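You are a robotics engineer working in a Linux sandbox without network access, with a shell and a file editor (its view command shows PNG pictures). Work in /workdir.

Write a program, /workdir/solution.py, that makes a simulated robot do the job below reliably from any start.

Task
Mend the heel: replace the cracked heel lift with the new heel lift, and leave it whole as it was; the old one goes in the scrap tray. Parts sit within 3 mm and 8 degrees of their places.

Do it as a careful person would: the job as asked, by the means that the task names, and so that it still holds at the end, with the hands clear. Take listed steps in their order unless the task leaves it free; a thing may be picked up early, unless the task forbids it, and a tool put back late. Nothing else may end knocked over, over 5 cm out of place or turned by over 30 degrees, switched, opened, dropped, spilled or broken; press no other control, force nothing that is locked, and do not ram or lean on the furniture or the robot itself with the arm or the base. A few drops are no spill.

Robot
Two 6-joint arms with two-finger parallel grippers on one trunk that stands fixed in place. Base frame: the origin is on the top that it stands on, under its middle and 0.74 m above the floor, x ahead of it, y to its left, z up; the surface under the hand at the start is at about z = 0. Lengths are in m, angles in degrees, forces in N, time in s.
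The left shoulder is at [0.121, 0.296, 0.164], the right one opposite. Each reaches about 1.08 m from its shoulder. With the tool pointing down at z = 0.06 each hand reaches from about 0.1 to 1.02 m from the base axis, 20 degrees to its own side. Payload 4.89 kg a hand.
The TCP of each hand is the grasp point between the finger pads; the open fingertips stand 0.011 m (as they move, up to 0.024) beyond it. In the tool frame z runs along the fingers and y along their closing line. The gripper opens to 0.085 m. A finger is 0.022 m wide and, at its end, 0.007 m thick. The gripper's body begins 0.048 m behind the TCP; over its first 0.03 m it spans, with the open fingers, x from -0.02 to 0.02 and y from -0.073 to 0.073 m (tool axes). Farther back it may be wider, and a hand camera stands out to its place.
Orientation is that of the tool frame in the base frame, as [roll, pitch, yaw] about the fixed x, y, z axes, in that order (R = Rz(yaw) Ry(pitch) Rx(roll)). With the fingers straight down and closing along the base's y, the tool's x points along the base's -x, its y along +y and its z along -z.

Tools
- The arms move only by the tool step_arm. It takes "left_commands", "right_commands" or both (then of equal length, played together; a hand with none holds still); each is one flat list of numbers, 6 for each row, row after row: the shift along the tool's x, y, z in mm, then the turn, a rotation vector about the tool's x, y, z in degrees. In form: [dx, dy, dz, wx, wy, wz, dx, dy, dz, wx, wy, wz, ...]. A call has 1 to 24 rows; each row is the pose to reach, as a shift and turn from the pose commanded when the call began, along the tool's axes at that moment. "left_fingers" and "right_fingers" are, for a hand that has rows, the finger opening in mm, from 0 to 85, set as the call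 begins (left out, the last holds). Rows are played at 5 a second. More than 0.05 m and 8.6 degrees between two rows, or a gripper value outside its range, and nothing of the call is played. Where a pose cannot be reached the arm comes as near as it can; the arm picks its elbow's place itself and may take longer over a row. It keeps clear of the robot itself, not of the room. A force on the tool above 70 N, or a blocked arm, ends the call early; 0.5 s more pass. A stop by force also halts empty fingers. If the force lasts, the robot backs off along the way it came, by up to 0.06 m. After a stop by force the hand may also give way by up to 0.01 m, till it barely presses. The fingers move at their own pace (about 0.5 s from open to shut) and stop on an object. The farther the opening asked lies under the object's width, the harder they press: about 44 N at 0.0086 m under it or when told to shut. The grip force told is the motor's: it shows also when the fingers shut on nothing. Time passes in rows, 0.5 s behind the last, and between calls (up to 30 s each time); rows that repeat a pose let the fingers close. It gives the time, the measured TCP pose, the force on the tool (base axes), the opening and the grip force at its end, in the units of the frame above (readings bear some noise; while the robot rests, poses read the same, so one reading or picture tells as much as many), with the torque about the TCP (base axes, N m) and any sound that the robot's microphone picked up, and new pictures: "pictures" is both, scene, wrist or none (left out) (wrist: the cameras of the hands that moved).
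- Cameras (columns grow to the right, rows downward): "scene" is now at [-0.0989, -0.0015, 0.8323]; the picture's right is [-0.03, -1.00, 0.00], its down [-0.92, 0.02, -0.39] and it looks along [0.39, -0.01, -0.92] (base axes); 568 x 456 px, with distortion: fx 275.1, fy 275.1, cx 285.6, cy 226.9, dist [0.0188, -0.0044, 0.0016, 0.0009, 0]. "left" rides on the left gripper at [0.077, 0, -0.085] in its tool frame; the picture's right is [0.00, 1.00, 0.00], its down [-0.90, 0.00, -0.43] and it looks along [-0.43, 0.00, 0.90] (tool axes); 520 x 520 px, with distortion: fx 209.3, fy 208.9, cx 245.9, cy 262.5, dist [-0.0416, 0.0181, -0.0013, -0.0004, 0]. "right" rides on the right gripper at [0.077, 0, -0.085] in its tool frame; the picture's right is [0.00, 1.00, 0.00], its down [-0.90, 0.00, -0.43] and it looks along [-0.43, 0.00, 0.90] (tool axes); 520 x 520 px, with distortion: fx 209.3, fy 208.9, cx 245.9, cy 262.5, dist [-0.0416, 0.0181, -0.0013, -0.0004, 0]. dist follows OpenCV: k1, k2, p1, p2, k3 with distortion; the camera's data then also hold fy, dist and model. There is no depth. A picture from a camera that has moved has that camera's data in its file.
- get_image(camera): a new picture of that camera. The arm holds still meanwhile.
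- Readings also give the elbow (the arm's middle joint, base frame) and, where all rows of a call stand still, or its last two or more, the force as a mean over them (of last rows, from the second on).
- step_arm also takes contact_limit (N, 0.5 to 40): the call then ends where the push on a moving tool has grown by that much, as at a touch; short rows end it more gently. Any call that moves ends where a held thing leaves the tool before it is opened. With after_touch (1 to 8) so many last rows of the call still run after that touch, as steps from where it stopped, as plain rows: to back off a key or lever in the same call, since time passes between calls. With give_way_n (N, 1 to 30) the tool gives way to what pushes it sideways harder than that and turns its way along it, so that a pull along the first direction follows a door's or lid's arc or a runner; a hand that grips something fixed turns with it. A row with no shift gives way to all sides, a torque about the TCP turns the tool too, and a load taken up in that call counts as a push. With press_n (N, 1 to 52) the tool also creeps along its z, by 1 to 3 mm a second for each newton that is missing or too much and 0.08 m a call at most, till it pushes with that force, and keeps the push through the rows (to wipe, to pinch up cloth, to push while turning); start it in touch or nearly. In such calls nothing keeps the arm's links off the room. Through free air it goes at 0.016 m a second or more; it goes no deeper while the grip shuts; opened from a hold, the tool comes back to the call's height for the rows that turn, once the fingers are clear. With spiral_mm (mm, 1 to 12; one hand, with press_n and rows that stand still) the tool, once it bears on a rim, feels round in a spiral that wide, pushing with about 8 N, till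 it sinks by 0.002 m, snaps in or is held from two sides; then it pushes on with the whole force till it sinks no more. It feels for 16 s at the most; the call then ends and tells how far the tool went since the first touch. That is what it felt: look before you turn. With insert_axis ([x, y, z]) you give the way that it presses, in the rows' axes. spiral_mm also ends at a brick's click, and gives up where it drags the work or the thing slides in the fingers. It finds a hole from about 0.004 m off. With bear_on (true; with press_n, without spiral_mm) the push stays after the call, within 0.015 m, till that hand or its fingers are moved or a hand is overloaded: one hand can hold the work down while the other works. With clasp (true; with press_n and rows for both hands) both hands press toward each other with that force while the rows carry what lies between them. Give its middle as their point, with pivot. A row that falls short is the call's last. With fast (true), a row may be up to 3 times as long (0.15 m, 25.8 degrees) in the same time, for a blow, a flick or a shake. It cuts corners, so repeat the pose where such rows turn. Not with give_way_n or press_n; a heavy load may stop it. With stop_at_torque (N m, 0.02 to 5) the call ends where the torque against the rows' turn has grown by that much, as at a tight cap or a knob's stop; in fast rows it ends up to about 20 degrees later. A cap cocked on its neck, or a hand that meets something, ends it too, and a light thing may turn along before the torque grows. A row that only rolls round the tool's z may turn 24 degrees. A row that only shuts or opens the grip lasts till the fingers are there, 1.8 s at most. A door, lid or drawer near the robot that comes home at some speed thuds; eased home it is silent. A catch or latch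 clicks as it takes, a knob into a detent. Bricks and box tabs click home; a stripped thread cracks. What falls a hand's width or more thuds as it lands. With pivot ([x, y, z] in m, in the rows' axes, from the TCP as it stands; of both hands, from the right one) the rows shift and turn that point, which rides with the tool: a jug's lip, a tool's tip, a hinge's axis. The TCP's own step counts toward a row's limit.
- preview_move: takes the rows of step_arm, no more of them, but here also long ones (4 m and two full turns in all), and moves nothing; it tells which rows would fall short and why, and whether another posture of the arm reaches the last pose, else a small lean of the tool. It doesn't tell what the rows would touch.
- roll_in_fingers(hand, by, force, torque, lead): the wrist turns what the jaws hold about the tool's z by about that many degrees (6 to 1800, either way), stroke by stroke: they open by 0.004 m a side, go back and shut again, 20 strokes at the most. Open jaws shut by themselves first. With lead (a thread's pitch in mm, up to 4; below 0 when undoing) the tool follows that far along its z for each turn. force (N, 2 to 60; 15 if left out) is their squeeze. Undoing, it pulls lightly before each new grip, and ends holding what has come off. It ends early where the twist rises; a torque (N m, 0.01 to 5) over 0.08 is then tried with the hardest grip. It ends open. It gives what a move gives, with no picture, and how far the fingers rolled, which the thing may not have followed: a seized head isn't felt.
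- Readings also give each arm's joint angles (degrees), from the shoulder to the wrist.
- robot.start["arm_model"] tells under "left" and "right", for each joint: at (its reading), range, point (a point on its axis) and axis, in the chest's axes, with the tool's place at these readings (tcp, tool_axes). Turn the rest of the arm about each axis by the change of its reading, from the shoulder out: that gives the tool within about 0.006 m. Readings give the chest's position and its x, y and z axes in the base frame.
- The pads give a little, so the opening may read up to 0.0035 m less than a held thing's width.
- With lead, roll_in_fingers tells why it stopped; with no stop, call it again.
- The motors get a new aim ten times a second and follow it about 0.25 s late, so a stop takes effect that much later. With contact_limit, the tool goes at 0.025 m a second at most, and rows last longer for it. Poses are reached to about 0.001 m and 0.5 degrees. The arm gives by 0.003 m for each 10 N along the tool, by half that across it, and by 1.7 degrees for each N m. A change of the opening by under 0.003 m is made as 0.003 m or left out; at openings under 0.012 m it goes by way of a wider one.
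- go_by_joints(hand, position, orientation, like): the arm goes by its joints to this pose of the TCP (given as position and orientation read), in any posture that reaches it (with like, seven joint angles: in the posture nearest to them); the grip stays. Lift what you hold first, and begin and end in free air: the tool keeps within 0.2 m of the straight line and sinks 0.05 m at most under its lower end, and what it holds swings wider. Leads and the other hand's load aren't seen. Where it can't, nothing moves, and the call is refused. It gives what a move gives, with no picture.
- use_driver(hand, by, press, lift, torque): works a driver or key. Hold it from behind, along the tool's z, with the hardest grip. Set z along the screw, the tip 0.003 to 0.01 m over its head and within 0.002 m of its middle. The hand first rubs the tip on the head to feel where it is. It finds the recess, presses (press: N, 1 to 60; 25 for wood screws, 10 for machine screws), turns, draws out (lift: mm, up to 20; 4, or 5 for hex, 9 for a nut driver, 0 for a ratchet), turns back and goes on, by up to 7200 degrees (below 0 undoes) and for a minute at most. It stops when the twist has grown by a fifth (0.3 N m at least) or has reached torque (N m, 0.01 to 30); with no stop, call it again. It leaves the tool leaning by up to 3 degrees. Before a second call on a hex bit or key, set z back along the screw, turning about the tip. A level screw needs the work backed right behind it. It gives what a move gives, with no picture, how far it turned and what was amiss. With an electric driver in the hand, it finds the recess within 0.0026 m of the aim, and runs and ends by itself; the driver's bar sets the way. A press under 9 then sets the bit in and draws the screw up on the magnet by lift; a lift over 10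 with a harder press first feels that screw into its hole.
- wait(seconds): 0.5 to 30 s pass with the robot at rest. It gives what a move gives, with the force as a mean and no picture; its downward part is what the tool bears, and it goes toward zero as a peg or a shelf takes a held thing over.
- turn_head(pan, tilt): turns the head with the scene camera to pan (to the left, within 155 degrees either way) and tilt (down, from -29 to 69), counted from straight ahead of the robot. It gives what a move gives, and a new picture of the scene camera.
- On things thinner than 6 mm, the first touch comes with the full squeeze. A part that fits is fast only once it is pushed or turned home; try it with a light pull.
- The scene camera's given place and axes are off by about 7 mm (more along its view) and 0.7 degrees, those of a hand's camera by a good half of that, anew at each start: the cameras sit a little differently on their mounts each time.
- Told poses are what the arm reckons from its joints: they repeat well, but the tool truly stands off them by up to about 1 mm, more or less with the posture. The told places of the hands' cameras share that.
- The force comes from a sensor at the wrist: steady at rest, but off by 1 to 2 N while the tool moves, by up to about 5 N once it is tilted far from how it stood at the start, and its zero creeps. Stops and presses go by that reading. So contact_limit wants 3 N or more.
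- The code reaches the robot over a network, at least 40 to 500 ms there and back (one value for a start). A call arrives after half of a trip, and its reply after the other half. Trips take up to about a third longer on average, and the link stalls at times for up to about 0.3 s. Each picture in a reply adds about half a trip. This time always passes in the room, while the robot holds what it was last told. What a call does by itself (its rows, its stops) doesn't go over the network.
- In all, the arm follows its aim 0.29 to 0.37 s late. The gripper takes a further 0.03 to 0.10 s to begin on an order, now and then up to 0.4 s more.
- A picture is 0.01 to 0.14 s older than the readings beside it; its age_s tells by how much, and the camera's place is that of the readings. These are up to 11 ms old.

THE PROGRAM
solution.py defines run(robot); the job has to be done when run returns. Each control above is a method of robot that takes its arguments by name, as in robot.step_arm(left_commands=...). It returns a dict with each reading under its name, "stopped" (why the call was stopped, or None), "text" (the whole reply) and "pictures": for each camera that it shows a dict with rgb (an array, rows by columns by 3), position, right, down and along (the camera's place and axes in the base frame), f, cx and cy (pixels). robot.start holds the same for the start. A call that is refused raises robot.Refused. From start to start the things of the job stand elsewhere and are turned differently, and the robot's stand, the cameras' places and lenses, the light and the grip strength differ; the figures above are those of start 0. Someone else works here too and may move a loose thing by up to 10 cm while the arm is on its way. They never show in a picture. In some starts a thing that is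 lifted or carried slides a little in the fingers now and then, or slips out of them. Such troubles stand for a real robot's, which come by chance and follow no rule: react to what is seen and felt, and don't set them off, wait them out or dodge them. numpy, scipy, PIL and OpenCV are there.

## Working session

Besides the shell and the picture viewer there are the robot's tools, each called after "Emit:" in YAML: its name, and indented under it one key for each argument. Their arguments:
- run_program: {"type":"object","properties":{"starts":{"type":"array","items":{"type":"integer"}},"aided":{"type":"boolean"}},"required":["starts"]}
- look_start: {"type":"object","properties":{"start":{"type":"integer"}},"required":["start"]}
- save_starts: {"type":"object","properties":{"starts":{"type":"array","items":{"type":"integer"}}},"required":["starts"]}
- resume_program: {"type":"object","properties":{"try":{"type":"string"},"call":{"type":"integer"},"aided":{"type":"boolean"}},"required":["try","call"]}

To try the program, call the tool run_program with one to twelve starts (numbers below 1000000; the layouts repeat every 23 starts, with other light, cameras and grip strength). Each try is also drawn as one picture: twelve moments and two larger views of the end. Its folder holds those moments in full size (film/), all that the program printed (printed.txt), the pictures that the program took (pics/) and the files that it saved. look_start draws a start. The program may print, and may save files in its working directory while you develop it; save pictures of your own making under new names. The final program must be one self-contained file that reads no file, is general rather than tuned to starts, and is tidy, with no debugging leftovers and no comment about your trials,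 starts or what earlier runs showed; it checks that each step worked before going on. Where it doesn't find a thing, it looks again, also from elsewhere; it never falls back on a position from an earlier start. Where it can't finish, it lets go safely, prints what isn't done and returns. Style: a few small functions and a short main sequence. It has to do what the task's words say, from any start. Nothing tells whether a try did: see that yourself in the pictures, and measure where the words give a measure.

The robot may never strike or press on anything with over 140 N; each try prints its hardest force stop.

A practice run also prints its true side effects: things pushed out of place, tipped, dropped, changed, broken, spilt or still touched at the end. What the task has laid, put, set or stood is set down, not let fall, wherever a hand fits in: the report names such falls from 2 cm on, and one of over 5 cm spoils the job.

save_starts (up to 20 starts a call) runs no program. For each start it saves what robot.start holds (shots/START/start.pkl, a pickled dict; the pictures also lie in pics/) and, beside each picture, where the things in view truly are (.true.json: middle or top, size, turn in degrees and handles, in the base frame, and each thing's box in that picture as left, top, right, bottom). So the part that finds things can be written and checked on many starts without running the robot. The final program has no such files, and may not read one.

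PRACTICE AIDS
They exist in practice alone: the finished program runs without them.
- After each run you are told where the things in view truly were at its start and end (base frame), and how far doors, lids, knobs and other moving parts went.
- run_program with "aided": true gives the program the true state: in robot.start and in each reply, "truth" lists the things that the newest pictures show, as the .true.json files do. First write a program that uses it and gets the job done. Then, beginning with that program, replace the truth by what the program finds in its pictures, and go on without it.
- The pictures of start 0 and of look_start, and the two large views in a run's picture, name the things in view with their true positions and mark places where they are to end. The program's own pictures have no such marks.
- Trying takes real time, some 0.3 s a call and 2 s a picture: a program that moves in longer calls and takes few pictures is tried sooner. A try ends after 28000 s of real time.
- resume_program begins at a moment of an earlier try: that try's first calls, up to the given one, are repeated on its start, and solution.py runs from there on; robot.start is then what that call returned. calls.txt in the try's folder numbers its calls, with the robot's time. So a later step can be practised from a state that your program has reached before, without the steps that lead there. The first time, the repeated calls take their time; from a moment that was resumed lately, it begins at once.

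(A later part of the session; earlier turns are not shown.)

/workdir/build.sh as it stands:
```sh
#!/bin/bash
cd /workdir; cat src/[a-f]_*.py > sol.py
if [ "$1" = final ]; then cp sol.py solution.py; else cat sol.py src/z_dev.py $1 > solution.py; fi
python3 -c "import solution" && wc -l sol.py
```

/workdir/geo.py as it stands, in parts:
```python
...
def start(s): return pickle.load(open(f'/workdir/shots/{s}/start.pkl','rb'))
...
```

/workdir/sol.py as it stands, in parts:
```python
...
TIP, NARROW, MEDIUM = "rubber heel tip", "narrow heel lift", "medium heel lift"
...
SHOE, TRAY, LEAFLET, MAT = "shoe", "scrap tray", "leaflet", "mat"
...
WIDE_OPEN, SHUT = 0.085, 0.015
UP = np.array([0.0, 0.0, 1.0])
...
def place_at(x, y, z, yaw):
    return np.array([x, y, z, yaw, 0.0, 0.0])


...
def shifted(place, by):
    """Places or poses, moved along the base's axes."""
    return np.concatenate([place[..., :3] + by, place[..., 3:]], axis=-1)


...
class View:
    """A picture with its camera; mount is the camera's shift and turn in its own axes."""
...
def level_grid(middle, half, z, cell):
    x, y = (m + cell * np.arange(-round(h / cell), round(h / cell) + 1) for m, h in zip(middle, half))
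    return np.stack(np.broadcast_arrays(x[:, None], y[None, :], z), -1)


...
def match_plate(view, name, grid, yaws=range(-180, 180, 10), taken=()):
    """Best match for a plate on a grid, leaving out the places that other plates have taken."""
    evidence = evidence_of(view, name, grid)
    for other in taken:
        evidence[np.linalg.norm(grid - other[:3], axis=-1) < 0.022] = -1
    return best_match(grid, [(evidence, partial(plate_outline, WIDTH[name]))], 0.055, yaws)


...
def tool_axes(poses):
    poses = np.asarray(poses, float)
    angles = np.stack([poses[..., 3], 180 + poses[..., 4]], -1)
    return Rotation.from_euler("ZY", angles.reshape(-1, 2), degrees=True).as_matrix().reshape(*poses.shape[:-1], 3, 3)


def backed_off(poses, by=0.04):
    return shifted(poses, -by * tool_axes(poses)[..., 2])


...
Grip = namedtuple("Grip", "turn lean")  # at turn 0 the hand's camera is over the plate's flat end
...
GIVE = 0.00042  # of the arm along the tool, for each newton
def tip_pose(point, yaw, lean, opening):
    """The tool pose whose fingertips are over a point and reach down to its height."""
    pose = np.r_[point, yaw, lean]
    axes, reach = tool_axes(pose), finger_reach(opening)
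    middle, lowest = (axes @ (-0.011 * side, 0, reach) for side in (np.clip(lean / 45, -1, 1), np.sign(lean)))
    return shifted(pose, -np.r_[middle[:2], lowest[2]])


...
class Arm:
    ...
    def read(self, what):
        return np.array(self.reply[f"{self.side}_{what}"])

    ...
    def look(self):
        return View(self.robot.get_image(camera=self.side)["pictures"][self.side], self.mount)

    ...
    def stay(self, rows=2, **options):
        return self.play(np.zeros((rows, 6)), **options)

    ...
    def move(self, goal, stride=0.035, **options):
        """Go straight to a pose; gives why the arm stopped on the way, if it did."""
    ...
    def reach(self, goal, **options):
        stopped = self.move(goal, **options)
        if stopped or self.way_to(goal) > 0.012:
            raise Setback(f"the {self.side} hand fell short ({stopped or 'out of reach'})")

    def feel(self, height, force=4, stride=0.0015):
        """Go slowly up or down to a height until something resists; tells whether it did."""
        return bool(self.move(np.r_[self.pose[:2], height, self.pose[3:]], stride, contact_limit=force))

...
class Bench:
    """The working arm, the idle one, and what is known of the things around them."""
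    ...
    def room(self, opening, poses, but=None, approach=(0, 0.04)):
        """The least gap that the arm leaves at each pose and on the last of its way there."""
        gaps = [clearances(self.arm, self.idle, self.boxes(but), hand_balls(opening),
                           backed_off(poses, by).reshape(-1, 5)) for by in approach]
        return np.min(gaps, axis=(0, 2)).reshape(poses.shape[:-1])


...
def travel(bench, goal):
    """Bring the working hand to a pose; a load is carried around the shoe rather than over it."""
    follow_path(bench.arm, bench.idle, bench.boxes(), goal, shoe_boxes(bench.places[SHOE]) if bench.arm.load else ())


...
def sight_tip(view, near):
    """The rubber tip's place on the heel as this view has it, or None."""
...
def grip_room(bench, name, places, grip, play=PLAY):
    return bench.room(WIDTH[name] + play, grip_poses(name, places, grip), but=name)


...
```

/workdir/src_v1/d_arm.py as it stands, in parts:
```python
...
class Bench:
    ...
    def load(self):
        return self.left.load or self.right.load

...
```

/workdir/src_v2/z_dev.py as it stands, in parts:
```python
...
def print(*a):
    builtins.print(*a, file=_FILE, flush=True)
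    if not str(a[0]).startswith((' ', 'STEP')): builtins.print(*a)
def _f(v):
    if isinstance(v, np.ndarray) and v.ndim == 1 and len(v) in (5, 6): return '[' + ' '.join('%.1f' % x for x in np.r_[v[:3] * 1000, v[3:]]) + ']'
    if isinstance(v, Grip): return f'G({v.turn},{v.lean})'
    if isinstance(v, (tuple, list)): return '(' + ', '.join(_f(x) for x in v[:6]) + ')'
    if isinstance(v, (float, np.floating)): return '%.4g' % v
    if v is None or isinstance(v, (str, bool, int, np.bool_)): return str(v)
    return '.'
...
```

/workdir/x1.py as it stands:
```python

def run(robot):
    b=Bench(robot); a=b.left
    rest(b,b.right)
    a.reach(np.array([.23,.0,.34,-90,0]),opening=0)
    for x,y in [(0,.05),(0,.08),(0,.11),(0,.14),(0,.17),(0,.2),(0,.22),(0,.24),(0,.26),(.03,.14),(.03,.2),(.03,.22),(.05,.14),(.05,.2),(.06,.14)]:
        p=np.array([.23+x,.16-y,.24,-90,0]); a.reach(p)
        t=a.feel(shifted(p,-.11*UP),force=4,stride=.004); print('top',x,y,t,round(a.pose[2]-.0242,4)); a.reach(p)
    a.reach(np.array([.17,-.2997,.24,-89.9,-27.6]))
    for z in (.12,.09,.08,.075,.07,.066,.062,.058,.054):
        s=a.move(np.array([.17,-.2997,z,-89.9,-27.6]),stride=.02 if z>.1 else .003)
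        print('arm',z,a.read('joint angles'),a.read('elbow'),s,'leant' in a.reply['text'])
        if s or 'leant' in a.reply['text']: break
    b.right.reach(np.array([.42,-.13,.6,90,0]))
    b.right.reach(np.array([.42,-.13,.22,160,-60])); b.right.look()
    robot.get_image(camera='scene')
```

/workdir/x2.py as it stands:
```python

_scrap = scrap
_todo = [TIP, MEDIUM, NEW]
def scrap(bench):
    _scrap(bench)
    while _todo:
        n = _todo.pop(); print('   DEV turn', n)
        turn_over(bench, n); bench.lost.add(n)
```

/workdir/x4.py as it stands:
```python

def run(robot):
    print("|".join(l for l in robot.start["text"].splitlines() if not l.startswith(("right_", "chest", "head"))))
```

Emit:
run_program:
  starts: [941206,387321,542710,985116,801232,46005,704151,377690,980521,80463,238727,172948]
  aided: false

```text
start 941206: the program ran to its end; ended at 338 s after 174 calls; force stops 0; side effects: none; picture: runs/024_start941206/film.png
truly, at the start (base frame, m): new heel lift middle [0.112, -0.116, 0.005], turned -7.0 degrees; medium heel lift middle [0.23, 0.21, 0.15], turned -90.0 degrees; narrow heel lift middle [0.23, 0.21, 0.16], turned -90.0 degrees; rubber heel tip middle [0.23, 0.21, 0.17], turned -90.0 degrees; cracked heel lift middle [0.23, 0.21, 0.14], turned -90.0 degrees; heel scrap top [0.357, -0.089, 0.004], turned 87.0 degrees; leaflet middle [0.446, 0.301, 0.133], turned -111.0 degrees; scrap tray middle [0.357, -0.089, 0.013], turned 87.0 degrees
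truly, at the end (base frame, m): new heel lift middle [0.23, 0.21, 0.14], turned -90.0 degrees; medium heel lift middle [0.23, 0.209, 0.15], turned -90.0 degrees; narrow heel lift middle [0.23, 0.21, 0.16], turned -90.0 degrees; rubber heel tip middle [0.23, 0.21, 0.17], turned -90.0 degrees; cracked heel lift middle [0.355, -0.088, 0.009], turned 130.0 degrees; heel scrap top [0.357, -0.089, 0.004], turned 87.0 degrees; leaflet middle [0.446, 0.301, 0.133], turned -111.0 degrees; scrap tray middle [0.357, -0.089, 0.013], turned 87.0 degrees
The heel is mended.

start 387321: the program ran to its end; ended at 328 s after 183 calls; force stops 0; side effects: none; picture: runs/024_start387321/film.png
truly, at the start (base frame, m): new heel lift middle [0.184, -0.018, 0.005], turned 118.0 degrees; medium heel lift middle [0.18, 0.21, 0.15], turned -90.0 degrees; narrow heel lift middle [0.18, 0.21, 0.16], turned -90.0 degrees; rubber heel tip middle [0.18, 0.21, 0.17], turned -90.0 degrees; cracked heel lift middle [0.18, 0.21, 0.14], turned -90.0 degrees; heel scrap top [0.244, -0.146, 0.004], turned 91.0 degrees; leaflet middle [0.506, 0.204, 0.133], turned -97.0 degrees
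truly, at the end (base frame, m): new heel lift middle [0.18, 0.21, 0.14], turned -90.0 degrees; medium heel lift middle [0.18, 0.209, 0.15], turned -90.0 degrees; narrow heel lift middle [0.18, 0.21, 0.16], turned -90.0 degrees; rubber heel tip middle [0.18, 0.21, 0.17], turned -90.0 degrees; cracked heel lift middle [0.242, -0.149, 0.009], turned -135.0 degrees; heel scrap top [0.244, -0.146, 0.004], turned 91.0 degrees; leaflet middle [0.506, 0.204, 0.133], turned -97.0 degrees
The heel is mended.

start 542710: the program ran to its end; ended at 314 s after 174 calls; force stops 0; side effects: none; picture: runs/024_start542710/film.png
truly, at the start (base frame, m): new heel lift middle [0.25, -0.068, 0.005], turned 70.0 degrees; medium heel lift middle [0.23, 0.21, 0.15], turned -90.0 degrees; narrow heel lift middle [0.23, 0.21, 0.16], turned -90.0 degrees; rubber heel tip middle [0.23, 0.21, 0.17], turned -90.0 degrees; cracked heel lift middle [0.23, 0.21, 0.14], turned -90.0 degrees; heel scrap top [0.225, -0.212, 0.004], turned 55.0 degrees; leaflet middle [0.442, 0.263, 0.133], turned -104.0 degrees
truly, at the end (base frame, m): new heel lift middle [0.23, 0.21, 0.14], turned -90.0 degrees; medium heel lift middle [0.23, 0.21, 0.15], turned -90.0 degrees; narrow heel lift middle [0.23, 0.21, 0.16], turned -90.0 degrees; rubber heel tip middle [0.23, 0.21, 0.17], turned -90.0 degrees; cracked heel lift middle [0.222, -0.212, 0.009], turned -80.0 degrees; heel scrap top [0.225, -0.212, 0.004], turned 55.0 degrees; leaflet middle [0.442, 0.263, 0.133], turned -104.0 degrees
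The heel is mended.

start 985116: the program ran to its end; ended at 323 s after 176 calls; force stops 0; side effects: none; picture: runs/024_start985116/film.png
truly, at the start (base frame, m): new heel lift middle [0.177, -0.336, 0.005], turned -5.0 degrees; medium heel lift middle [0.23, 0.11, 0.15], turned -90.0 degrees; narrow heel lift middle [0.23, 0.11, 0.16], turned -90.0 degrees; rubber heel tip middle [0.23, 0.11, 0.17], turned -90.0 degrees; cracked heel lift middle [0.23, 0.11, 0.14], turned -90.0 degrees; heel scrap top [0.331, -0.078, 0.004], turned -70.0 degrees; leaflet middle [0.557, 0.107, 0.133], turned -84.0 degrees; scrap tray middle [0.331, -0.078, 0.013], turned -70.0 degrees
truly, at the end (base frame, m): new heel lift middle [0.23, 0.109, 0.14], turned -91.0 degrees; medium heel lift middle [0.23, 0.109, 0.15], turned -90.0 degrees; narrow heel lift middle [0.23, 0.11, 0.16], turned -90.0 degrees; rubber heel tip middle [0.23, 0.11, 0.17], turned -90.0 degrees; cracked heel lift middle [0.329, -0.08, 0.009], turned -137.0 degrees; heel scrap top [0.331, -0.078, 0.004], turned -70.0 degrees; leaflet middle [0.557, 0.107, 0.133], turned -84.0 degrees; scrap tray middle [0.331, -0.078, 0.013], turned -70.0 degrees
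The heel is mended.

start 801232: the program ran to its end; ended at 311 s after 176 calls; force stops 0; side effects: none; picture: runs/024_start801232/film.png
truly, at the start (base frame, m): new heel lift middle [0.191, -0.023, 0.005], turned -105.0 degrees; medium heel lift middle [0.23, 0.21, 0.15], turned -90.0 degrees; narrow heel lift middle [0.23, 0.21, 0.16], turned -90.0 degrees; rubber heel tip middle [0.23, 0.21, 0.17], turned -90.0 degrees; cracked heel lift middle [0.23, 0.21, 0.14], turned -90.0 degrees; heel scrap top [0.206, -0.188, 0.004], turned -95.0 degrees; leaflet middle [0.574, 0.31, 0.133], turned -86.0 degrees; scrap tray middle [0.206, -0.188, 0.013], turned -95.0 degrees
truly, at the end (base frame, m): new heel lift middle [0.23, 0.21, 0.14], turned -91.0 degrees; medium heel lift middle [0.23, 0.21, 0.15], turned -90.0 degrees; narrow heel lift middle [0.23, 0.21, 0.16], turned -91.0 degrees; rubber heel tip middle [0.23, 0.21, 0.17], turned -91.0 degrees; cracked heel lift middle [0.202, -0.188, 0.009], turned -140.0 degrees; heel scrap top [0.206, -0.188, 0.004], turned -95.0 degrees; leaflet middle [0.574, 0.31, 0.133], turned -86.0 degrees
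set the medium heel lift aside: the medium heel lift has left the fingers
The heel is mended.

start 46005: the program ran to its end; ended at 311 s after 174 calls; force stops 0; side effects: none; picture: runs/024_start46005/film.png
truly, at the start (base frame, m): new heel lift middle [0.154, -0.035, 0.005], turned -69.0 degrees; medium heel lift middle [0.28, 0.21, 0.15], turned -90.0 degrees; narrow heel lift middle [0.28, 0.21, 0.16], turned -90.0 degrees; rubber heel tip middle [0.28, 0.21, 0.17], turned -90.0 degrees; cracked heel lift middle [0.28, 0.21, 0.14], turned -90.0 degrees; heel scrap top [0.339, -0.164, 0.004], turned -57.0 degrees; leaflet middle [0.49, 0.204, 0.133], turned -111.0 degrees; rolled belt middle [0.68, 0.67, 0.017], turned 53.0 degrees; scrap tray middle [0.339, -0.164, 0.013], turned -57.0 degrees
truly, at the end (base frame, m): new heel lift middle [0.28, 0.21, 0.14], turned -91.0 degrees; medium heel lift middle [0.28, 0.21, 0.15], turned -90.0 degrees; narrow heel lift middle [0.281, 0.21, 0.16], turned -90.0 degrees; rubber heel tip middle [0.28, 0.21, 0.17], turned -91.0 degrees; cracked heel lift middle [0.337, -0.164, 0.009], turned 80.0 degrees; heel scrap top [0.339, -0.164, 0.004], turned -57.0 degrees; leaflet middle [0.49, 0.204, 0.133], turned -111.0 degrees
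The heel is mended.

start 704151: the program ran to its end; ended at 342 s after 181 calls; force stops 0; side effects: none; picture: runs/024_start704151/film.png
truly, at the start (base frame, m): new heel lift middle [0.112, 0.002, 0.005], turned 82.0 degrees; medium heel lift middle [0.18, 0.21, 0.15], turned -90.0 degrees; narrow heel lift middle [0.18, 0.21, 0.16], turned -90.0 degrees; rubber heel tip middle [0.18, 0.21, 0.17], turned -90.0 degrees; cracked heel lift middle [0.18, 0.21, 0.14], turned -90.0 degrees; heel scrap top [0.24, -0.198, 0.004], turned -101.0 degrees; leaflet middle [0.518, 0.299, 0.133], turned -92.0 degrees
truly, at the end (base frame, m): new heel lift middle [0.18, 0.21, 0.14], turned -90.0 degrees; medium heel lift middle [0.18, 0.209, 0.15], turned -90.0 degrees; narrow heel lift middle [0.18, 0.21, 0.16], turned -90.0 degrees; rubber heel tip middle [0.18, 0.21, 0.17], turned -90.0 degrees; cracked heel lift middle [0.242, -0.2, 0.009], turned -145.0 degrees; heel scrap top [0.24, -0.198, 0.004], turned -101.0 degrees; leaflet middle [0.518, 0.299, 0.133], turned -92.0 degrees
The heel is mended.

start 377690: the program ran to its end; ended at 346 s after 167 calls; force stops 0; side effects: none; picture: runs/024_start377690/film.png
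truly, at the start (base frame, m): new heel lift middle [0.161, -0.228, 0.005], turned -162.0 degrees; medium heel lift middle [0.23, 0.16, 0.15], turned -90.0 degrees; narrow heel lift middle [0.23, 0.16, 0.16], turned -90.0 degrees; rubber heel tip middle [0.23, 0.16, 0.17], turned -90.0 degrees; cracked heel lift middle [0.23, 0.16, 0.14], turned -90.0 degrees; heel scrap top [0.268, -0.1, 0.004], turned -75.0 degrees; rolled belt middle [0.63, 0.62, 0.017], turned 53.0 degrees; leaflet middle [0.554, 0.126, 0.133], turned -105.0 degrees; scrap tray middle [0.268, -0.1, 0.013], turned -75.0 degrees
truly, at the end (base frame, m): new heel lift middle [0.23, 0.16, 0.14], turned -90.0 degrees; medium heel lift middle [0.231, 0.16, 0.15], turned -90.0 degrees; narrow heel lift middle [0.23, 0.16, 0.16], turned -91.0 degrees; rubber heel tip middle [0.23, 0.16, 0.17], turned -90.0 degrees; cracked heel lift middle [0.272, -0.117, 0.009], turned 60.0 degrees; heel scrap top [0.268, -0.1, 0.004], turned -75.0 degrees; leaflet middle [0.554, 0.126, 0.133], turned -105.0 degrees; scrap tray middle [0.268, -0.1, 0.013], turned -75.0 degrees
The heel is mended.

start 980521: the program ran to its end; ended at 455 s after 213 calls; force stops 0; side effects: none; picture: runs/024_start980521/film.png
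truly, at the start (base frame, m): new heel lift middle [0.137, -0.049, 0.005], turned -130.0 degrees; medium heel lift middle [0.28, 0.16, 0.15], turned -90.0 degrees; narrow heel lift middle [0.28, 0.16, 0.16], turned -90.0 degrees; rubber heel tip middle [0.28, 0.16, 0.17], turned -90.0 degrees; cracked heel lift middle [0.28, 0.16, 0.14], turned -90.0 degrees; heel scrap top [0.333, -0.097, 0.004], turned -87.0 degrees; leaflet middle [0.593, 0.07, 0.133], turned -105.0 degrees; scrap tray middle [0.333, -0.097, 0.013], turned -87.0 degrees
truly, at the end (base frame, m): 
lay the cracked heel lift in the scrap tray: the cracked heel lift has left the fingers
The heel is mended.

start 80463: the program ran to its end; ended at 546 s after 245 calls; force stops 0; side effects: none; picture: runs/024_start80463/film.png
truly, at the start (base frame, m): new heel lift middle [0.112, -0.073, 0.005], turned 145.0 degrees; medium heel lift middle [0.28, 0.16, 0.15], turned -90.0 degrees; narrow heel lift middle [0.28, 0.16, 0.16], turned -90.0 degrees; rubber heel tip middle [0.28, 0.16, 0.17], turned -90.0 degrees; cracked heel lift middle [0.28, 0.16, 0.14], turned -90.0 degrees; heel scrap top [0.293, -0.16, 0.004], turned 116.0 degrees; leaflet middle [0.55, 0.244, 0.133], turned -69.0 degrees; scrap tray middle [0.293, -0.16, 0.013], turned 116.0 degrees
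truly, at the end (base frame, m): new heel lift middle [0.28, 0.159, 0.14], turned -90.0 degrees; medium heel lift middle [0.28, 0.16, 0.15], turned -90.0 degrees; narrow heel lift middle [0.28, 0.159, 0.16], turned -90.0 degrees; rubber heel tip middle [0.28, 0.16, 0.17], turned -90.0 degrees; cracked heel lift middle [0.293, -0.161, 0.009], turned -110.0 degrees; heel scrap top [0.293, -0.16, 0.004], turned 116.0 degrees; leaflet middle [0.55, 0.244, 0.133], turned -69.0 degrees
The heel is mended.

start 238727: the program ran to its end; ended at 456 s after 208 calls; force stops 0; side effects: none; picture: runs/024_start238727/film.png
truly, at the start (base frame, m): new heel lift middle [0.166, -0.029, 0.005], turned 39.0 degrees; medium heel lift middle [0.23, 0.16, 0.15], turned -90.0 degrees; narrow heel lift middle [0.23, 0.16, 0.16], turned -90.0 degrees; rubber heel tip middle [0.23, 0.16, 0.17], turned -90.0 degrees; cracked heel lift middle [0.23, 0.16, 0.14], turned -90.0 degrees; heel scrap top [0.323, -0.214, 0.004], turned -166.0 degrees; leaflet middle [0.554, 0.278, 0.133], turned -82.0 degrees; scrap tray middle [0.323, -0.214, 0.013], turned -166.0 degrees
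truly, at the end (base frame, m): new heel lift middle [0.23, 0.16, 0.14], turned -90.0 degrees; medium heel lift middle [0.23, 0.16, 0.15], turned -90.0 degrees; narrow heel lift middle [0.23, 0.159, 0.16], turned -90.0 degrees; rubber heel tip middle [0.23, 0.16, 0.17], turned -90.0 degrees; cracked heel lift middle [0.322, -0.217, 0.009], turned -98.0 degrees; heel scrap top [0.323, -0.214, 0.004], turned -166.0 degrees; leaflet middle [0.554, 0.278, 0.133], turned -82.0 degrees
fit the new heel lift: the new heel lift is not felt
The heel is mended.

start 172948: the program ran to its end; ended at 434 s after 212 calls; force stops 0; side effects: none; picture: runs/024_start172948/film.png
truly, at the start (base frame, m): new heel lift middle [0.335, -0.097, 0.005], turned -15.0 degrees; medium heel lift middle [0.23, 0.01, 0.15], turned -90.0 degrees; narrow heel lift middle [0.23, 0.01, 0.16], turned -90.0 degrees; rubber heel tip middle [0.23, 0.01, 0.17], turned -90.0 degrees; cracked heel lift middle [0.23, 0.01, 0.14], turned -90.0 degrees; heel scrap top [0.258, -0.25, 0.004], turned -168.0 degrees; leaflet middle [0.506, -0.043, 0.133], turned -88.0 degrees; scrap tray middle [0.258, -0.25, 0.013], turned -168.0 degrees; polish tin lid middle [0.63, -0.48, 0.019], turned -90.0 degrees; polish tin middle [0.63, -0.48, 0.011], turned -90.0 degrees
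truly, at the end (base frame, m): new heel lift middle [0.23, 0.009, 0.14], turned -90.0 degrees; medium heel lift middle [0.23, 0.01, 0.15], turned -90.0 degrees; narrow heel lift middle [0.23, 0.009, 0.16], turned -90.0 degrees; rubber heel tip middle [0.23, 0.01, 0.17], turned -90.0 degrees; cracked heel lift middle [0.258, -0.251, 0.009], turned -80.0 degrees; heel scrap top [0.258, -0.25, 0.004], turned -168.0 degrees; leaflet middle [0.506, -0.043, 0.133], turned -88.0 degrees
The heel is mended.
```

View /workdir/runs/024_start980521/film.png

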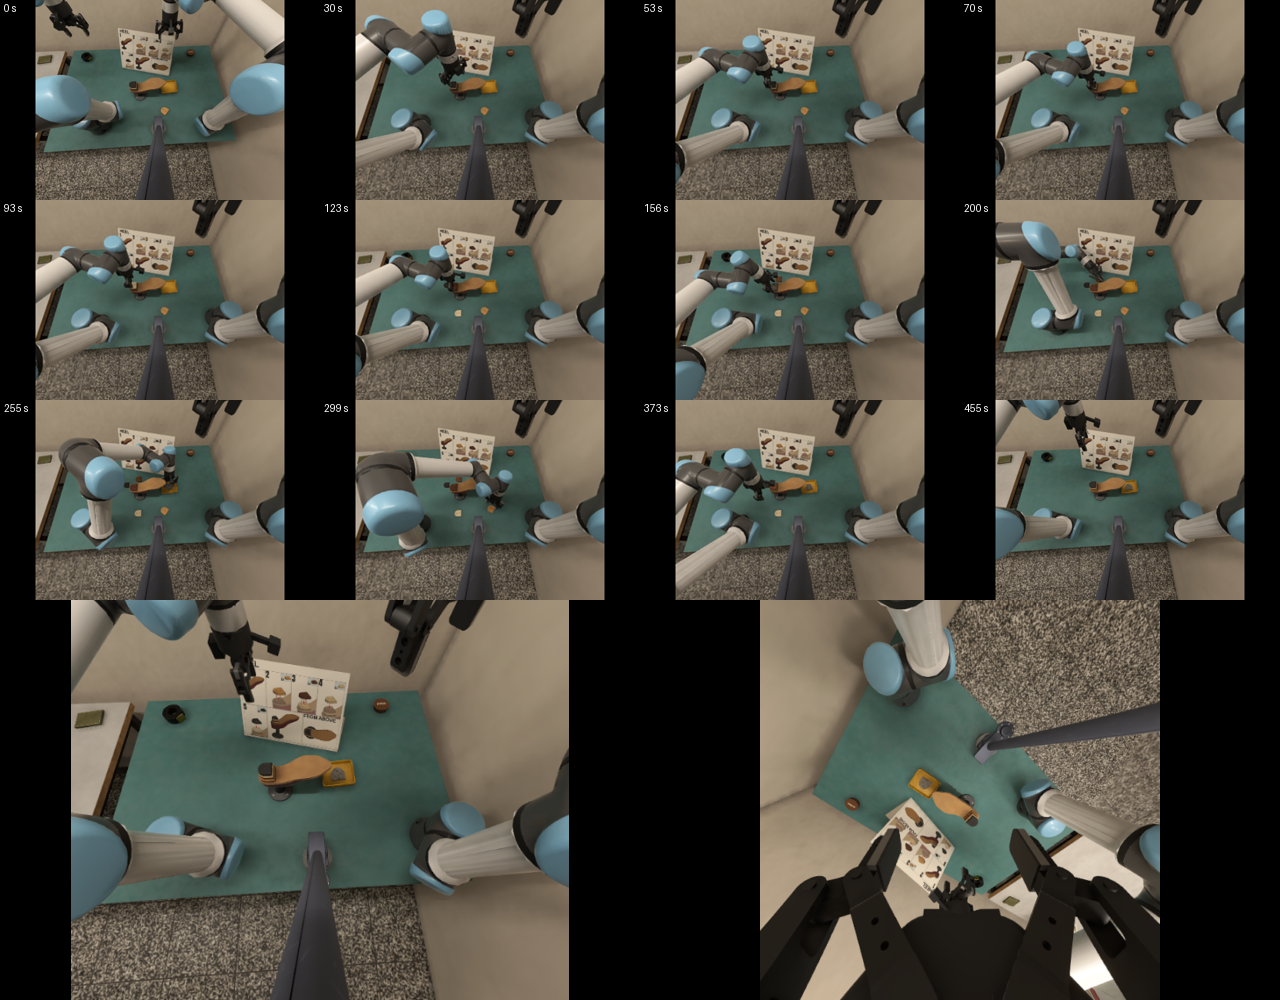

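```bash
cd /workdir && ls runs/024_start980521/film runs/024_start980521/pics | grep -v json | tr '\n' ' '; python3 - <<'E'
import cv2, numpy as np, glob
fs=sorted(glob.glob('runs/024_start80463/pics/*_left.png'))
print(len(fs),[f[-12:-9] for f in fs])
sel=fs[14:32]
ims=[]
for f in sel:
    im=cv2.resize(cv2.imread(f)[:420],(260,210),interpolation=cv2.INTER_AREA); cv2.putText(im,f[-12:-9],(4,16),0,0.55,(255,255,255),2); ims.append(im)
while len(ims)%6: ims.append(0*ims[0])
cv2.imwrite('chk80463.png',np.vstack([np.hstack(ims[i:i+6]) for i in range(0,len(ims),6)]))
E
```

```text
runs/024_start980521/film: 00_0s.png 01_30s.png 02_53s.png 03_70s.png 04_93s.png 05_123s.png 06_156s.png 07_200s.png 08_255s.png 09_299s.png 10_373s.png 11_455s.png  runs/024_start980521/pics: 000_left.png 000_right.png 000_scene.png 005_left.png 007_left.png 010_left.png 012_left.png 015_left.png 019_left.png 022_left.png 024_left.png 027_left.png 029_left.png 032_left.png 034_left.png 036_left.png 094_left.png 105_left.png 107_left.png 110_left.png 123_left.png 136_left.png 140_left.png 146_left.png 152_left.png 155_left.png 160_left.png 175_left.png 183_left.png 185_left.png 194_left.png 201_left.png 203_left.png 211_left.png 217_left.png 219_left.png 227_left.png 233_left.png 236_left.png 39 ['000', '005', '007', '010', '012', '015', '019', '022', '024', '027', '029', '032', '034', '037', '094', '105', '111', '113', '119', '133', '140', '142', '152', '159', '161', '169', '176', '178', '186', '196', '206', '216', '226', '236', '246', '249', '261', '268', '270']
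```

View /workdir/chk80463.png

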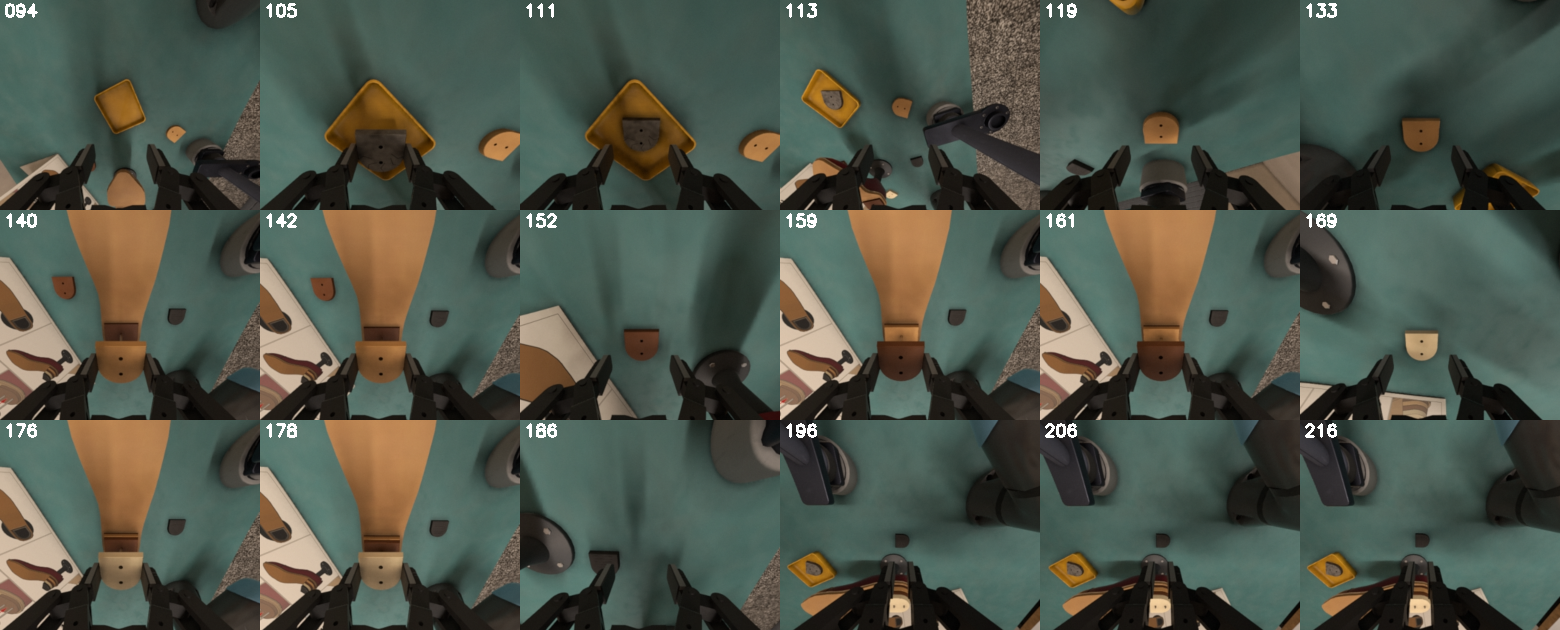

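```bash
cd /workdir && python3 - <<'E'
import cv2, numpy as np, json, sol
d='runs/024_start80463/pics/'
for n in ('178','186','196','206','216','226','236','246','249','261'):
    im=cv2.imread(d+n+'_left.png'); j=json.load(open(d+n+'_left.json'))
    pic={k:(np.array(v) if isinstance(v,list) else v) for k,v in j.items()}; pic['rgb']=im[...,::-1]
    V=sol.View(pic); sc,p=sol.match_plate(V,sol.TIP,sol.level_grid((0.17,0.1),(0.12,0.15),0.005,0.0015)); print(n,round(sc,2),np.round(p[:2]*1000),p[3])
E
./build.sh x4.py
```

```text
178 0.98 [125. 148.] -90.0
186 0.84 [186. 163.] -90.0
196 0.96 [181. 164.] -90.0
206 0.96 [179. 163.] -90.0
216 0.97 [178. 163.] -90.0
226 0.97 [172. 164.] -90.0
236 0.96 [168. 166.] -90.0
246 0.96 [166. 166.] -90.0
249 0.99 [166. 166.] -90.0
261 0.98 [128. 148.] -90.0
1242 sol.py
```

Emit:
resume_program:
  try: "024_start980521"
  call: 213

```text
start 980521: the program ran to its end; ended at 455 s after 0 calls; force stops 0; side effects: none; picture: runs/025_start980521/film.png
truly, at the start (base frame, m): new heel lift middle [0.137, -0.049, 0.005], turned -130.0 degrees; medium heel lift middle [0.28, 0.16, 0.15], turned -90.0 degrees; narrow heel lift middle [0.28, 0.16, 0.16], turned -90.0 degrees; rubber heel tip middle [0.28, 0.16, 0.17], turned -90.0 degrees; cracked heel lift middle [0.28, 0.16, 0.14], turned -90.0 degrees; heel scrap top [0.333, -0.097, 0.004], turned -87.0 degrees; leaflet middle [0.593, 0.07, 0.133], turned -105.0 degrees; scrap tray middle [0.333, -0.097, 0.013], turned -87.0 degrees
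truly, at the end (base frame, m): 
t: 454.7|left_position: [0.4004, 0.1497, 0.3994]|left_orientation: [-179.9, 0.0, -90.3]|left_force: [-0.2, -0.1, 0.1]|left_mean force: [-0.24, 0.28, 0.09]|left_torque: [0.0, -0.02, -0.03]|left_opening: 0.0851|left_grasp_force: 0.0|left_joint angles: [20.5, -10.1, 0.0, 91.4, 81.4, 90.1, 110.2]|left_elbow: [-0.0121, 0.4391, 0.5831]|left joints allow a turn about the tool's z of: [280.0, -60.0]
```

```bash
cd /workdir && cat > x4.py <<'E'

def run(robot):
    for cam in ("scene", "right"):
        r = robot.get_image(camera=cam)
        print(cam, [(t['name'], t.get('centre'), t.get('yaw'), t.get('tilt')) for t in r.get('truth') or []])
E
./build.sh x4.py
```

```text
1242 sol.py
```

Emit:
resume_program:
  try: "024_start980521"
  call: 213
  aided: true

```text
start 980521: the program ran to its end; ended at 456 s after 2 calls; force stops 0; side effects: none; picture: runs/026_start980521/film.png
truly, at the start (base frame, m): new heel lift middle [0.137, -0.049, 0.005], turned -130.0 degrees; medium heel lift middle [0.28, 0.16, 0.15], turned -90.0 degrees; narrow heel lift middle [0.28, 0.16, 0.16], turned -90.0 degrees; rubber heel tip middle [0.28, 0.16, 0.17], turned -90.0 degrees; cracked heel lift middle [0.28, 0.16, 0.14], turned -90.0 degrees; heel scrap top [0.333, -0.097, 0.004], turned -87.0 degrees; leaflet middle [0.593, 0.07, 0.133], turned -105.0 degrees; scrap tray middle [0.333, -0.097, 0.013], turned -87.0 degrees
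truly, at the end (base frame, m): 
scene []
right []
```

```bash
cd /workdir && cat > x4.py <<'E'

def run(robot):
    arm = Arm(robot, "left"); out = []
    def shot():
        v = arm.look(); out.append(np.asarray(v.picture["rgb"], np.uint8)[60:400, 70:420, ::-1]); return v
    arm.reach(np.array([0.333, -0.097, 0.36, 90, 0])); arm.reach(np.array([0.333, -0.097, 0.22, 90, 0])); shot()
    arm.reach(np.array([0.333, -0.097, 0.30, 90, 0])); arm.reach(np.array([0.28, 0.16, 0.30, 90, 0]))
    arm.reach(np.array([0.28, 0.16, 0.215, 90, 0])); v = shot()
    print("tip", sight_tip(v, place_at(0.28, 0.16, 0.175, -90)))
    arm.reach(np.array([0.28, 0.30, 0.24, 90, 0])); arm.reach(np.array([0.28, 0.33, 0.16, 90, -25])); shot()
    arm.reach(np.array([0.28, 0.30, 0.26, 90, 0])); arm.reach(np.array([0.43, 0.16, 0.30, 0, 0])); arm.reach(np.array([0.43, 0.16, 0.20, 0, 0])); shot()
    cv2.imwrite("endviews.png", np.hstack(out))
E
./build.sh x4.py
```

```text
1242 sol.py
```

Emit:
resume_program:
  try: "024_start980521"
  call: 213

```text
start 980521: the program ran to its end; ended at 479 s after 14 calls; force stops 0; side effects: none; picture: runs/027_start980521/film.png
truly, at the start (base frame, m): new heel lift middle [0.137, -0.049, 0.005], turned -130.0 degrees; medium heel lift middle [0.28, 0.16, 0.15], turned -90.0 degrees; narrow heel lift middle [0.28, 0.16, 0.16], turned -90.0 degrees; rubber heel tip middle [0.28, 0.16, 0.17], turned -90.0 degrees; cracked heel lift middle [0.28, 0.16, 0.14], turned -90.0 degrees; heel scrap top [0.333, -0.097, 0.004], turned -87.0 degrees; leaflet middle [0.593, 0.07, 0.133], turned -105.0 degrees; scrap tray middle [0.333, -0.097, 0.013], turned -87.0 degrees
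truly, at the end (base frame, m): 
tip [  0.2778   0.1641   0.176  -89.529    0.       0.    ]
```

View /workdir/runs/027_start980521/endviews.png

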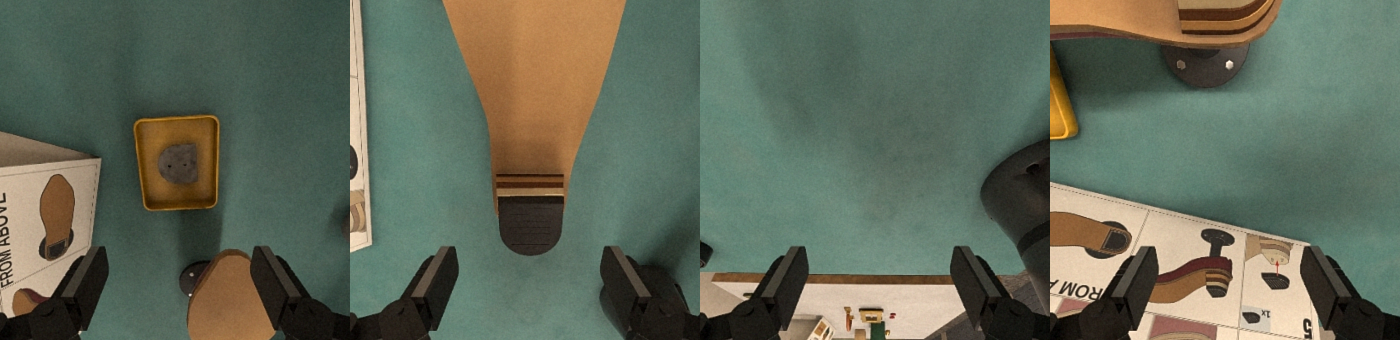

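```bash
cd /workdir && ls shots | tr '\n' ' '; cat > w9.py <<'E'
import cv2, numpy as np, json, pickle, types, time
from sol import *
d='runs/024_start980521/pics/'
im=cv2.imread(d+'036_left.png'); j=json.load(open(d+'036_left.json'))
pic={k:(np.array(v) if isinstance(v,list) else v) for k,v in j.items()}; pic['rgb']=im[...,::-1]
print('before', np.round(sight_tip(View(pic),place_at(0.28,0.16,0.175,-90)),4))
def mock(start,heel,tray,leaf):
    r=types.SimpleNamespace(start=pickle.load(open(f'shots/{start}/start.pkl','rb')))
    b=Bench(r)
    b.idle.reply=dict(r.start); b.idle.reply['right_position']=[0.105,-0.125,0.70]
    b.idle.reply['right_orientation']=Rotation.from_matrix(tool_axes(np.array([0,0,0,40,0.]))).as_euler('xyz',degrees=True)
    b.places={SHOE:place_at(*heel,0.175,-90),TRAY:place_at(*tray[:2],0.025,tray[2]),LEAFLET:place_at(*leaf[:2],0,leaf[2])}
    return b
if __name__=='__main__':
  b=mock(9,(0.28,0.16),(0.293,-0.16,116),(0.55,0.244,-69))
  xs=np.arange(0.46,-0.06,-0.02); ys=np.arange(0.56,-0.3,-0.02)
  rows={}
  for yaw in (-90,-45):
    P=np.array([[place_at(x,y,0.01,yaw) for y in ys] for x in xs])
    g=lambda leans: np.max([grip_room(b,TIP,P,Grip(t,l)) for l in leans for t in (0,90,180,270)],axis=0)
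    a,s,v=g((0,15,-15,30,-30)),g((45,-45)),g((58,))
    m=np.where(a>0.011,'.',np.where(s>0.011,'4',np.where(v>0.011,'6',np.where(np.maximum(np.maximum(a,s),v)>0.003,'t','#'))))
    rows[yaw]=[''.join(r) for r in m]
  for x,*r in zip(xs,*rows.values()): print('%5.2f'%x,'   '.join(r))
E
python3 w9.py
```

```text
0 1 10 11 12 13 14 15 16 17 18 19 2 20 21 22 3 4 5 6 7 8 9 before [  0.2779   0.1644   0.176  -89.875    0.       0.    ]
 0.46 ....4##############t........................   ....6##############t........................
 0.44 .....t##########tt..........................   ....4############t..........................
 0.42 .....6########t.............................   .....t########t.............................
 0.40 ......#####t................................   .......####t.........................t......
 0.38 ......tt.t.........................t#4t#....   .......##t.........................t##t.....
 0.36 ................................4##t..##t...   ....................ttt..44......t##t#tt....
 0.34 ..................ttttttttttttt##t..t##t#...   ....................###66666ttt4t#t.t#.tt...
 0.32 ..................########tttttt#######.#t..   ..................t4###6tttt###tt4t#t##.#...
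 0.30 ................t#############t####t.t#4tt..   .................t#################t.t#t#t..
 0.28 ...............4t#############t#tt#t.t#tt...   .................t##############t.#t.t####..
 0.26 ..............4##################t###tt##...   .................t###############.t###t.t...
 0.24 ..............t################t#t#t..t##t..   .................t#####t######t##t.#t.4#t...
 0.22 ..............tt#####66tt#####t.t##.t##t....   .....4..........4t##########tt.tt#t#t##t....
 0.20 ..............tt####t6...#ttt....#.t#t......   ......44......tt..ttttttt#tt......t##.......
 0.18 .........4....t..####....t444...............   .....66t4....#ttt...........................
 0.16 .444t#ttttt64............t44................   ....6t###t.ttt#t............................
 0.14 ..6#########4.............t644..............   ...4t#####t.##tt.........tttt44.............
 0.12 .6t#########6.............##t4..............   ..4t########t#4...........ttt...............
 0.10 .4t#########t............#####t............t   .4t##########t.4...........tt4.............t
 0.08 .4t#########t............t#####t...........#   .6###########t............t###4............#
 0.06 ..t#########t..........t########.........4##   4t###########t4.........tt####t...........##
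 0.04 ..t#########t..........#########tt.......6##   4t###########6..........t######t.......t.t##
 0.02 ..t#########t..........#########t#t......t##   .6##########t4..........########t.....##t###
-0.00 ..t#########t..........############......t##   ..6t#######t4..........t#########6...t######
-0.02 ..6#########t..........############t....tt##   ...6t#####t4...........6#########t...#######
-0.04 ..46ttt6ttt444..........#############..tt###   ....4####t6.............6########t..t#######
```

```bash
cd /workdir && grep -c "plan_drag rubber" runs/01[3-9]*/log.txt | grep -v ":0"; grep get_image runs/024_start80463/calls.txt | sed -n 27,35p | tr '\n' ';'; cat > x4.py <<'E'

def run(robot):
    b = Bench(robot); arm = b.arm
    b.places = {SHOE: place_at(0.2805, 0.16, 0.175, -90), TRAY: place_at(0.293, -0.16, 0.025, 116), LEAFLET: place_at(0.55, 0.244, 0, -69)}
    def where():
        for cam in ("left", "scene", "right"):
            for t in robot.get_image(camera=cam).get("truth") or []:
                if t["name"] == TIP: return place_at(*t["centre"][:2], 0.01, t["yaw"])
    p = where(); print("tip at", _f(p))
    arm.stay(1, opening=SHUT)
    for depth, lean, stride in ((0.002, 30, 0.005), (0.006, 30, 0.005), (0.011, 30, 0.005), (0.0, 30, 0.005), (0.002, 30, 0.001), (0.006, 15, 0.005), (0.002, 45, 0.005), (0.002, 0, 0.005), (0.008, 0, 0.005)):
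        poses = np.array([tip_pose(p[:3], yaw, s * lean, SHUT) for yaw in range(0, 360, 15) for s in (1, -1)])
        shift = np.array([-0.025 if p[0] > 0.14 else 0.025, 0, 0])
        gaps = np.minimum(b.room(SHUT, poses), b.room(SHUT, shifted(poses, shift)))
        if gaps.max() < 0.008: print("skip", depth, lean); continue
        pose = poses[gaps.argmax()]
        travel(b, backed_off(pose))
        arm.move(shifted(pose, 0.012 * UP), stride=0.003, contact_limit=5) or arm.feel(pose[2] - 0.006)
        arm.move(shifted(arm.pose, -depth * UP)); f0 = arm.read("force")
        s = arm.move(shifted(arm.pose, shift - UP * GIVE * f0[2]), stride=stride, contact_limit=40); f1 = arm.read("force")
        arm.reach(backed_off(shifted(pose, shift)), stride=0.01)
        q = where(); print("depth", depth, "pose", _f(pose), "stride", stride, f0, f1, s, "moved", np.round((q - p)[:2] * 1000), "of", shift[0]); p = q
E
./build.sh x4.py; python3 - <<'E'
import pickle
s=pickle.load(open('/workdir/shots/9/start.pkl','rb')); print(s['arm_model']['left']['point'][0], s['arm_model']['right']['point'][0])
E
grep -n "arm_model" x2.py x1.py | head -3
```

```text
144 315.1 s get_image;151 329.9 s get_image;160 353.6 s get_image;169 375.1 s get_image;178 397.1 s get_image;187 419.1 s get_image;196 440.7 s get_image;205 462.0 s get_image;208 466.8 s get_image;1242 sol.py
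[0.06, 0.42, 0.0] [0.06, -0.42, 0.0]
```

Emit:
resume_program:
  try: "024_start80463"
  call: 160
  aided: true

```text
start 80463: the program crashed; ended at 446 s after 44 calls; force stops 0; side effects: none; picture: runs/028_start80463/film.png
truly, at the start (base frame, m): new heel lift middle [0.112, -0.073, 0.005], turned 145.0 degrees; medium heel lift middle [0.28, 0.16, 0.15], turned -90.0 degrees; narrow heel lift middle [0.28, 0.16, 0.16], turned -90.0 degrees; rubber heel tip middle [0.28, 0.16, 0.17], turned -90.0 degrees; cracked heel lift middle [0.28, 0.16, 0.14], turned -90.0 degrees; heel scrap top [0.293, -0.16, 0.004], turned 116.0 degrees; leaflet middle [0.55, 0.244, 0.133], turned -69.0 degrees; scrap tray middle [0.293, -0.16, 0.013], turned 116.0 degrees
truly, at the end (base frame, m): new heel lift middle [0.28, 0.159, 0.14], turned -90.0 degrees; medium heel lift middle [0.28, 0.16, 0.15], turned -90.0 degrees; narrow heel lift middle [0.28, 0.159, 0.16], turned -90.0 degrees; rubber heel tip middle [0.174, 0.166, 0.005], turned -90.0 degrees; cracked heel lift middle [0.293, -0.161, 0.009], turned -110.0 degrees; heel scrap top [0.293, -0.16, 0.004], turned 116.0 degrees; scrap tray middle [0.293, -0.16, 0.013], turned 116.0 degrees; leaflet middle [0.55, 0.244, 0.133], turned -69.0 degrees
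tip at [183.0 166.0 10.0 -92.0 0.0 0.0]
depth 0.002 pose [177.3 164.5 36.7 15.0 -30.0] stride 0.005 [0.2 1.9 5.7] [-2.1  0.4 10.3] None moved [0. 0.] of -0.025
depth 0.006 pose [177.3 164.5 36.7 15.0 -30.0] stride 0.005 [-1.2  3.9 19.3] [-8.6  1.5 13.7] stopped in row 6 (left hand): the force on the tool changed by as much as was asked; the commanded pose now lies on the row's line, as far along as the tool got moved [-2.  0.] of -0.025
depth 0.011 pose [175.3 164.5 36.7 15.0 -30.0] stride 0.005 [-2.4  6.3 33.6] [ 1.   0.1 -0.8] stopped in row 5 (left hand): the force on the tool changed by as much as was asked; the commanded pose now lies on the row's line, as far along as the tool got moved [0. 0.] of -0.025
depth 0.0 pose [175.3 164.5 36.7 15.0 -30.0] stride 0.005 [ 1.2  0.3 -0.3] [ 1.3  0.1 -0.8] None moved [0. 0.] of -0.025
depth 0.002 pose [175.3 164.5 36.7 15.0 -30.0] stride 0.001 [-2.2  1.8  6.5] [ 3.5  0.6 21.7] None moved [-3.  0.] of -0.025
Traceback (most recent call last):
  File "solution.py", line 1319, in run
    arm.reach(backed_off(shifted(pose, shift)), stride=0.01)
    ~~~~~~~~~^^^^^^^^^^^^^^^^^^^^^^^^^^^^^^^^^^^^^^^^^^^^^^^
  File "solution.py", line 637, in reach
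    raise Setback(f"the {self.side} hand fell short ({stopped or 'out of reach'})")
<run_path>.Setback: the left hand fell short (out of reach)
```

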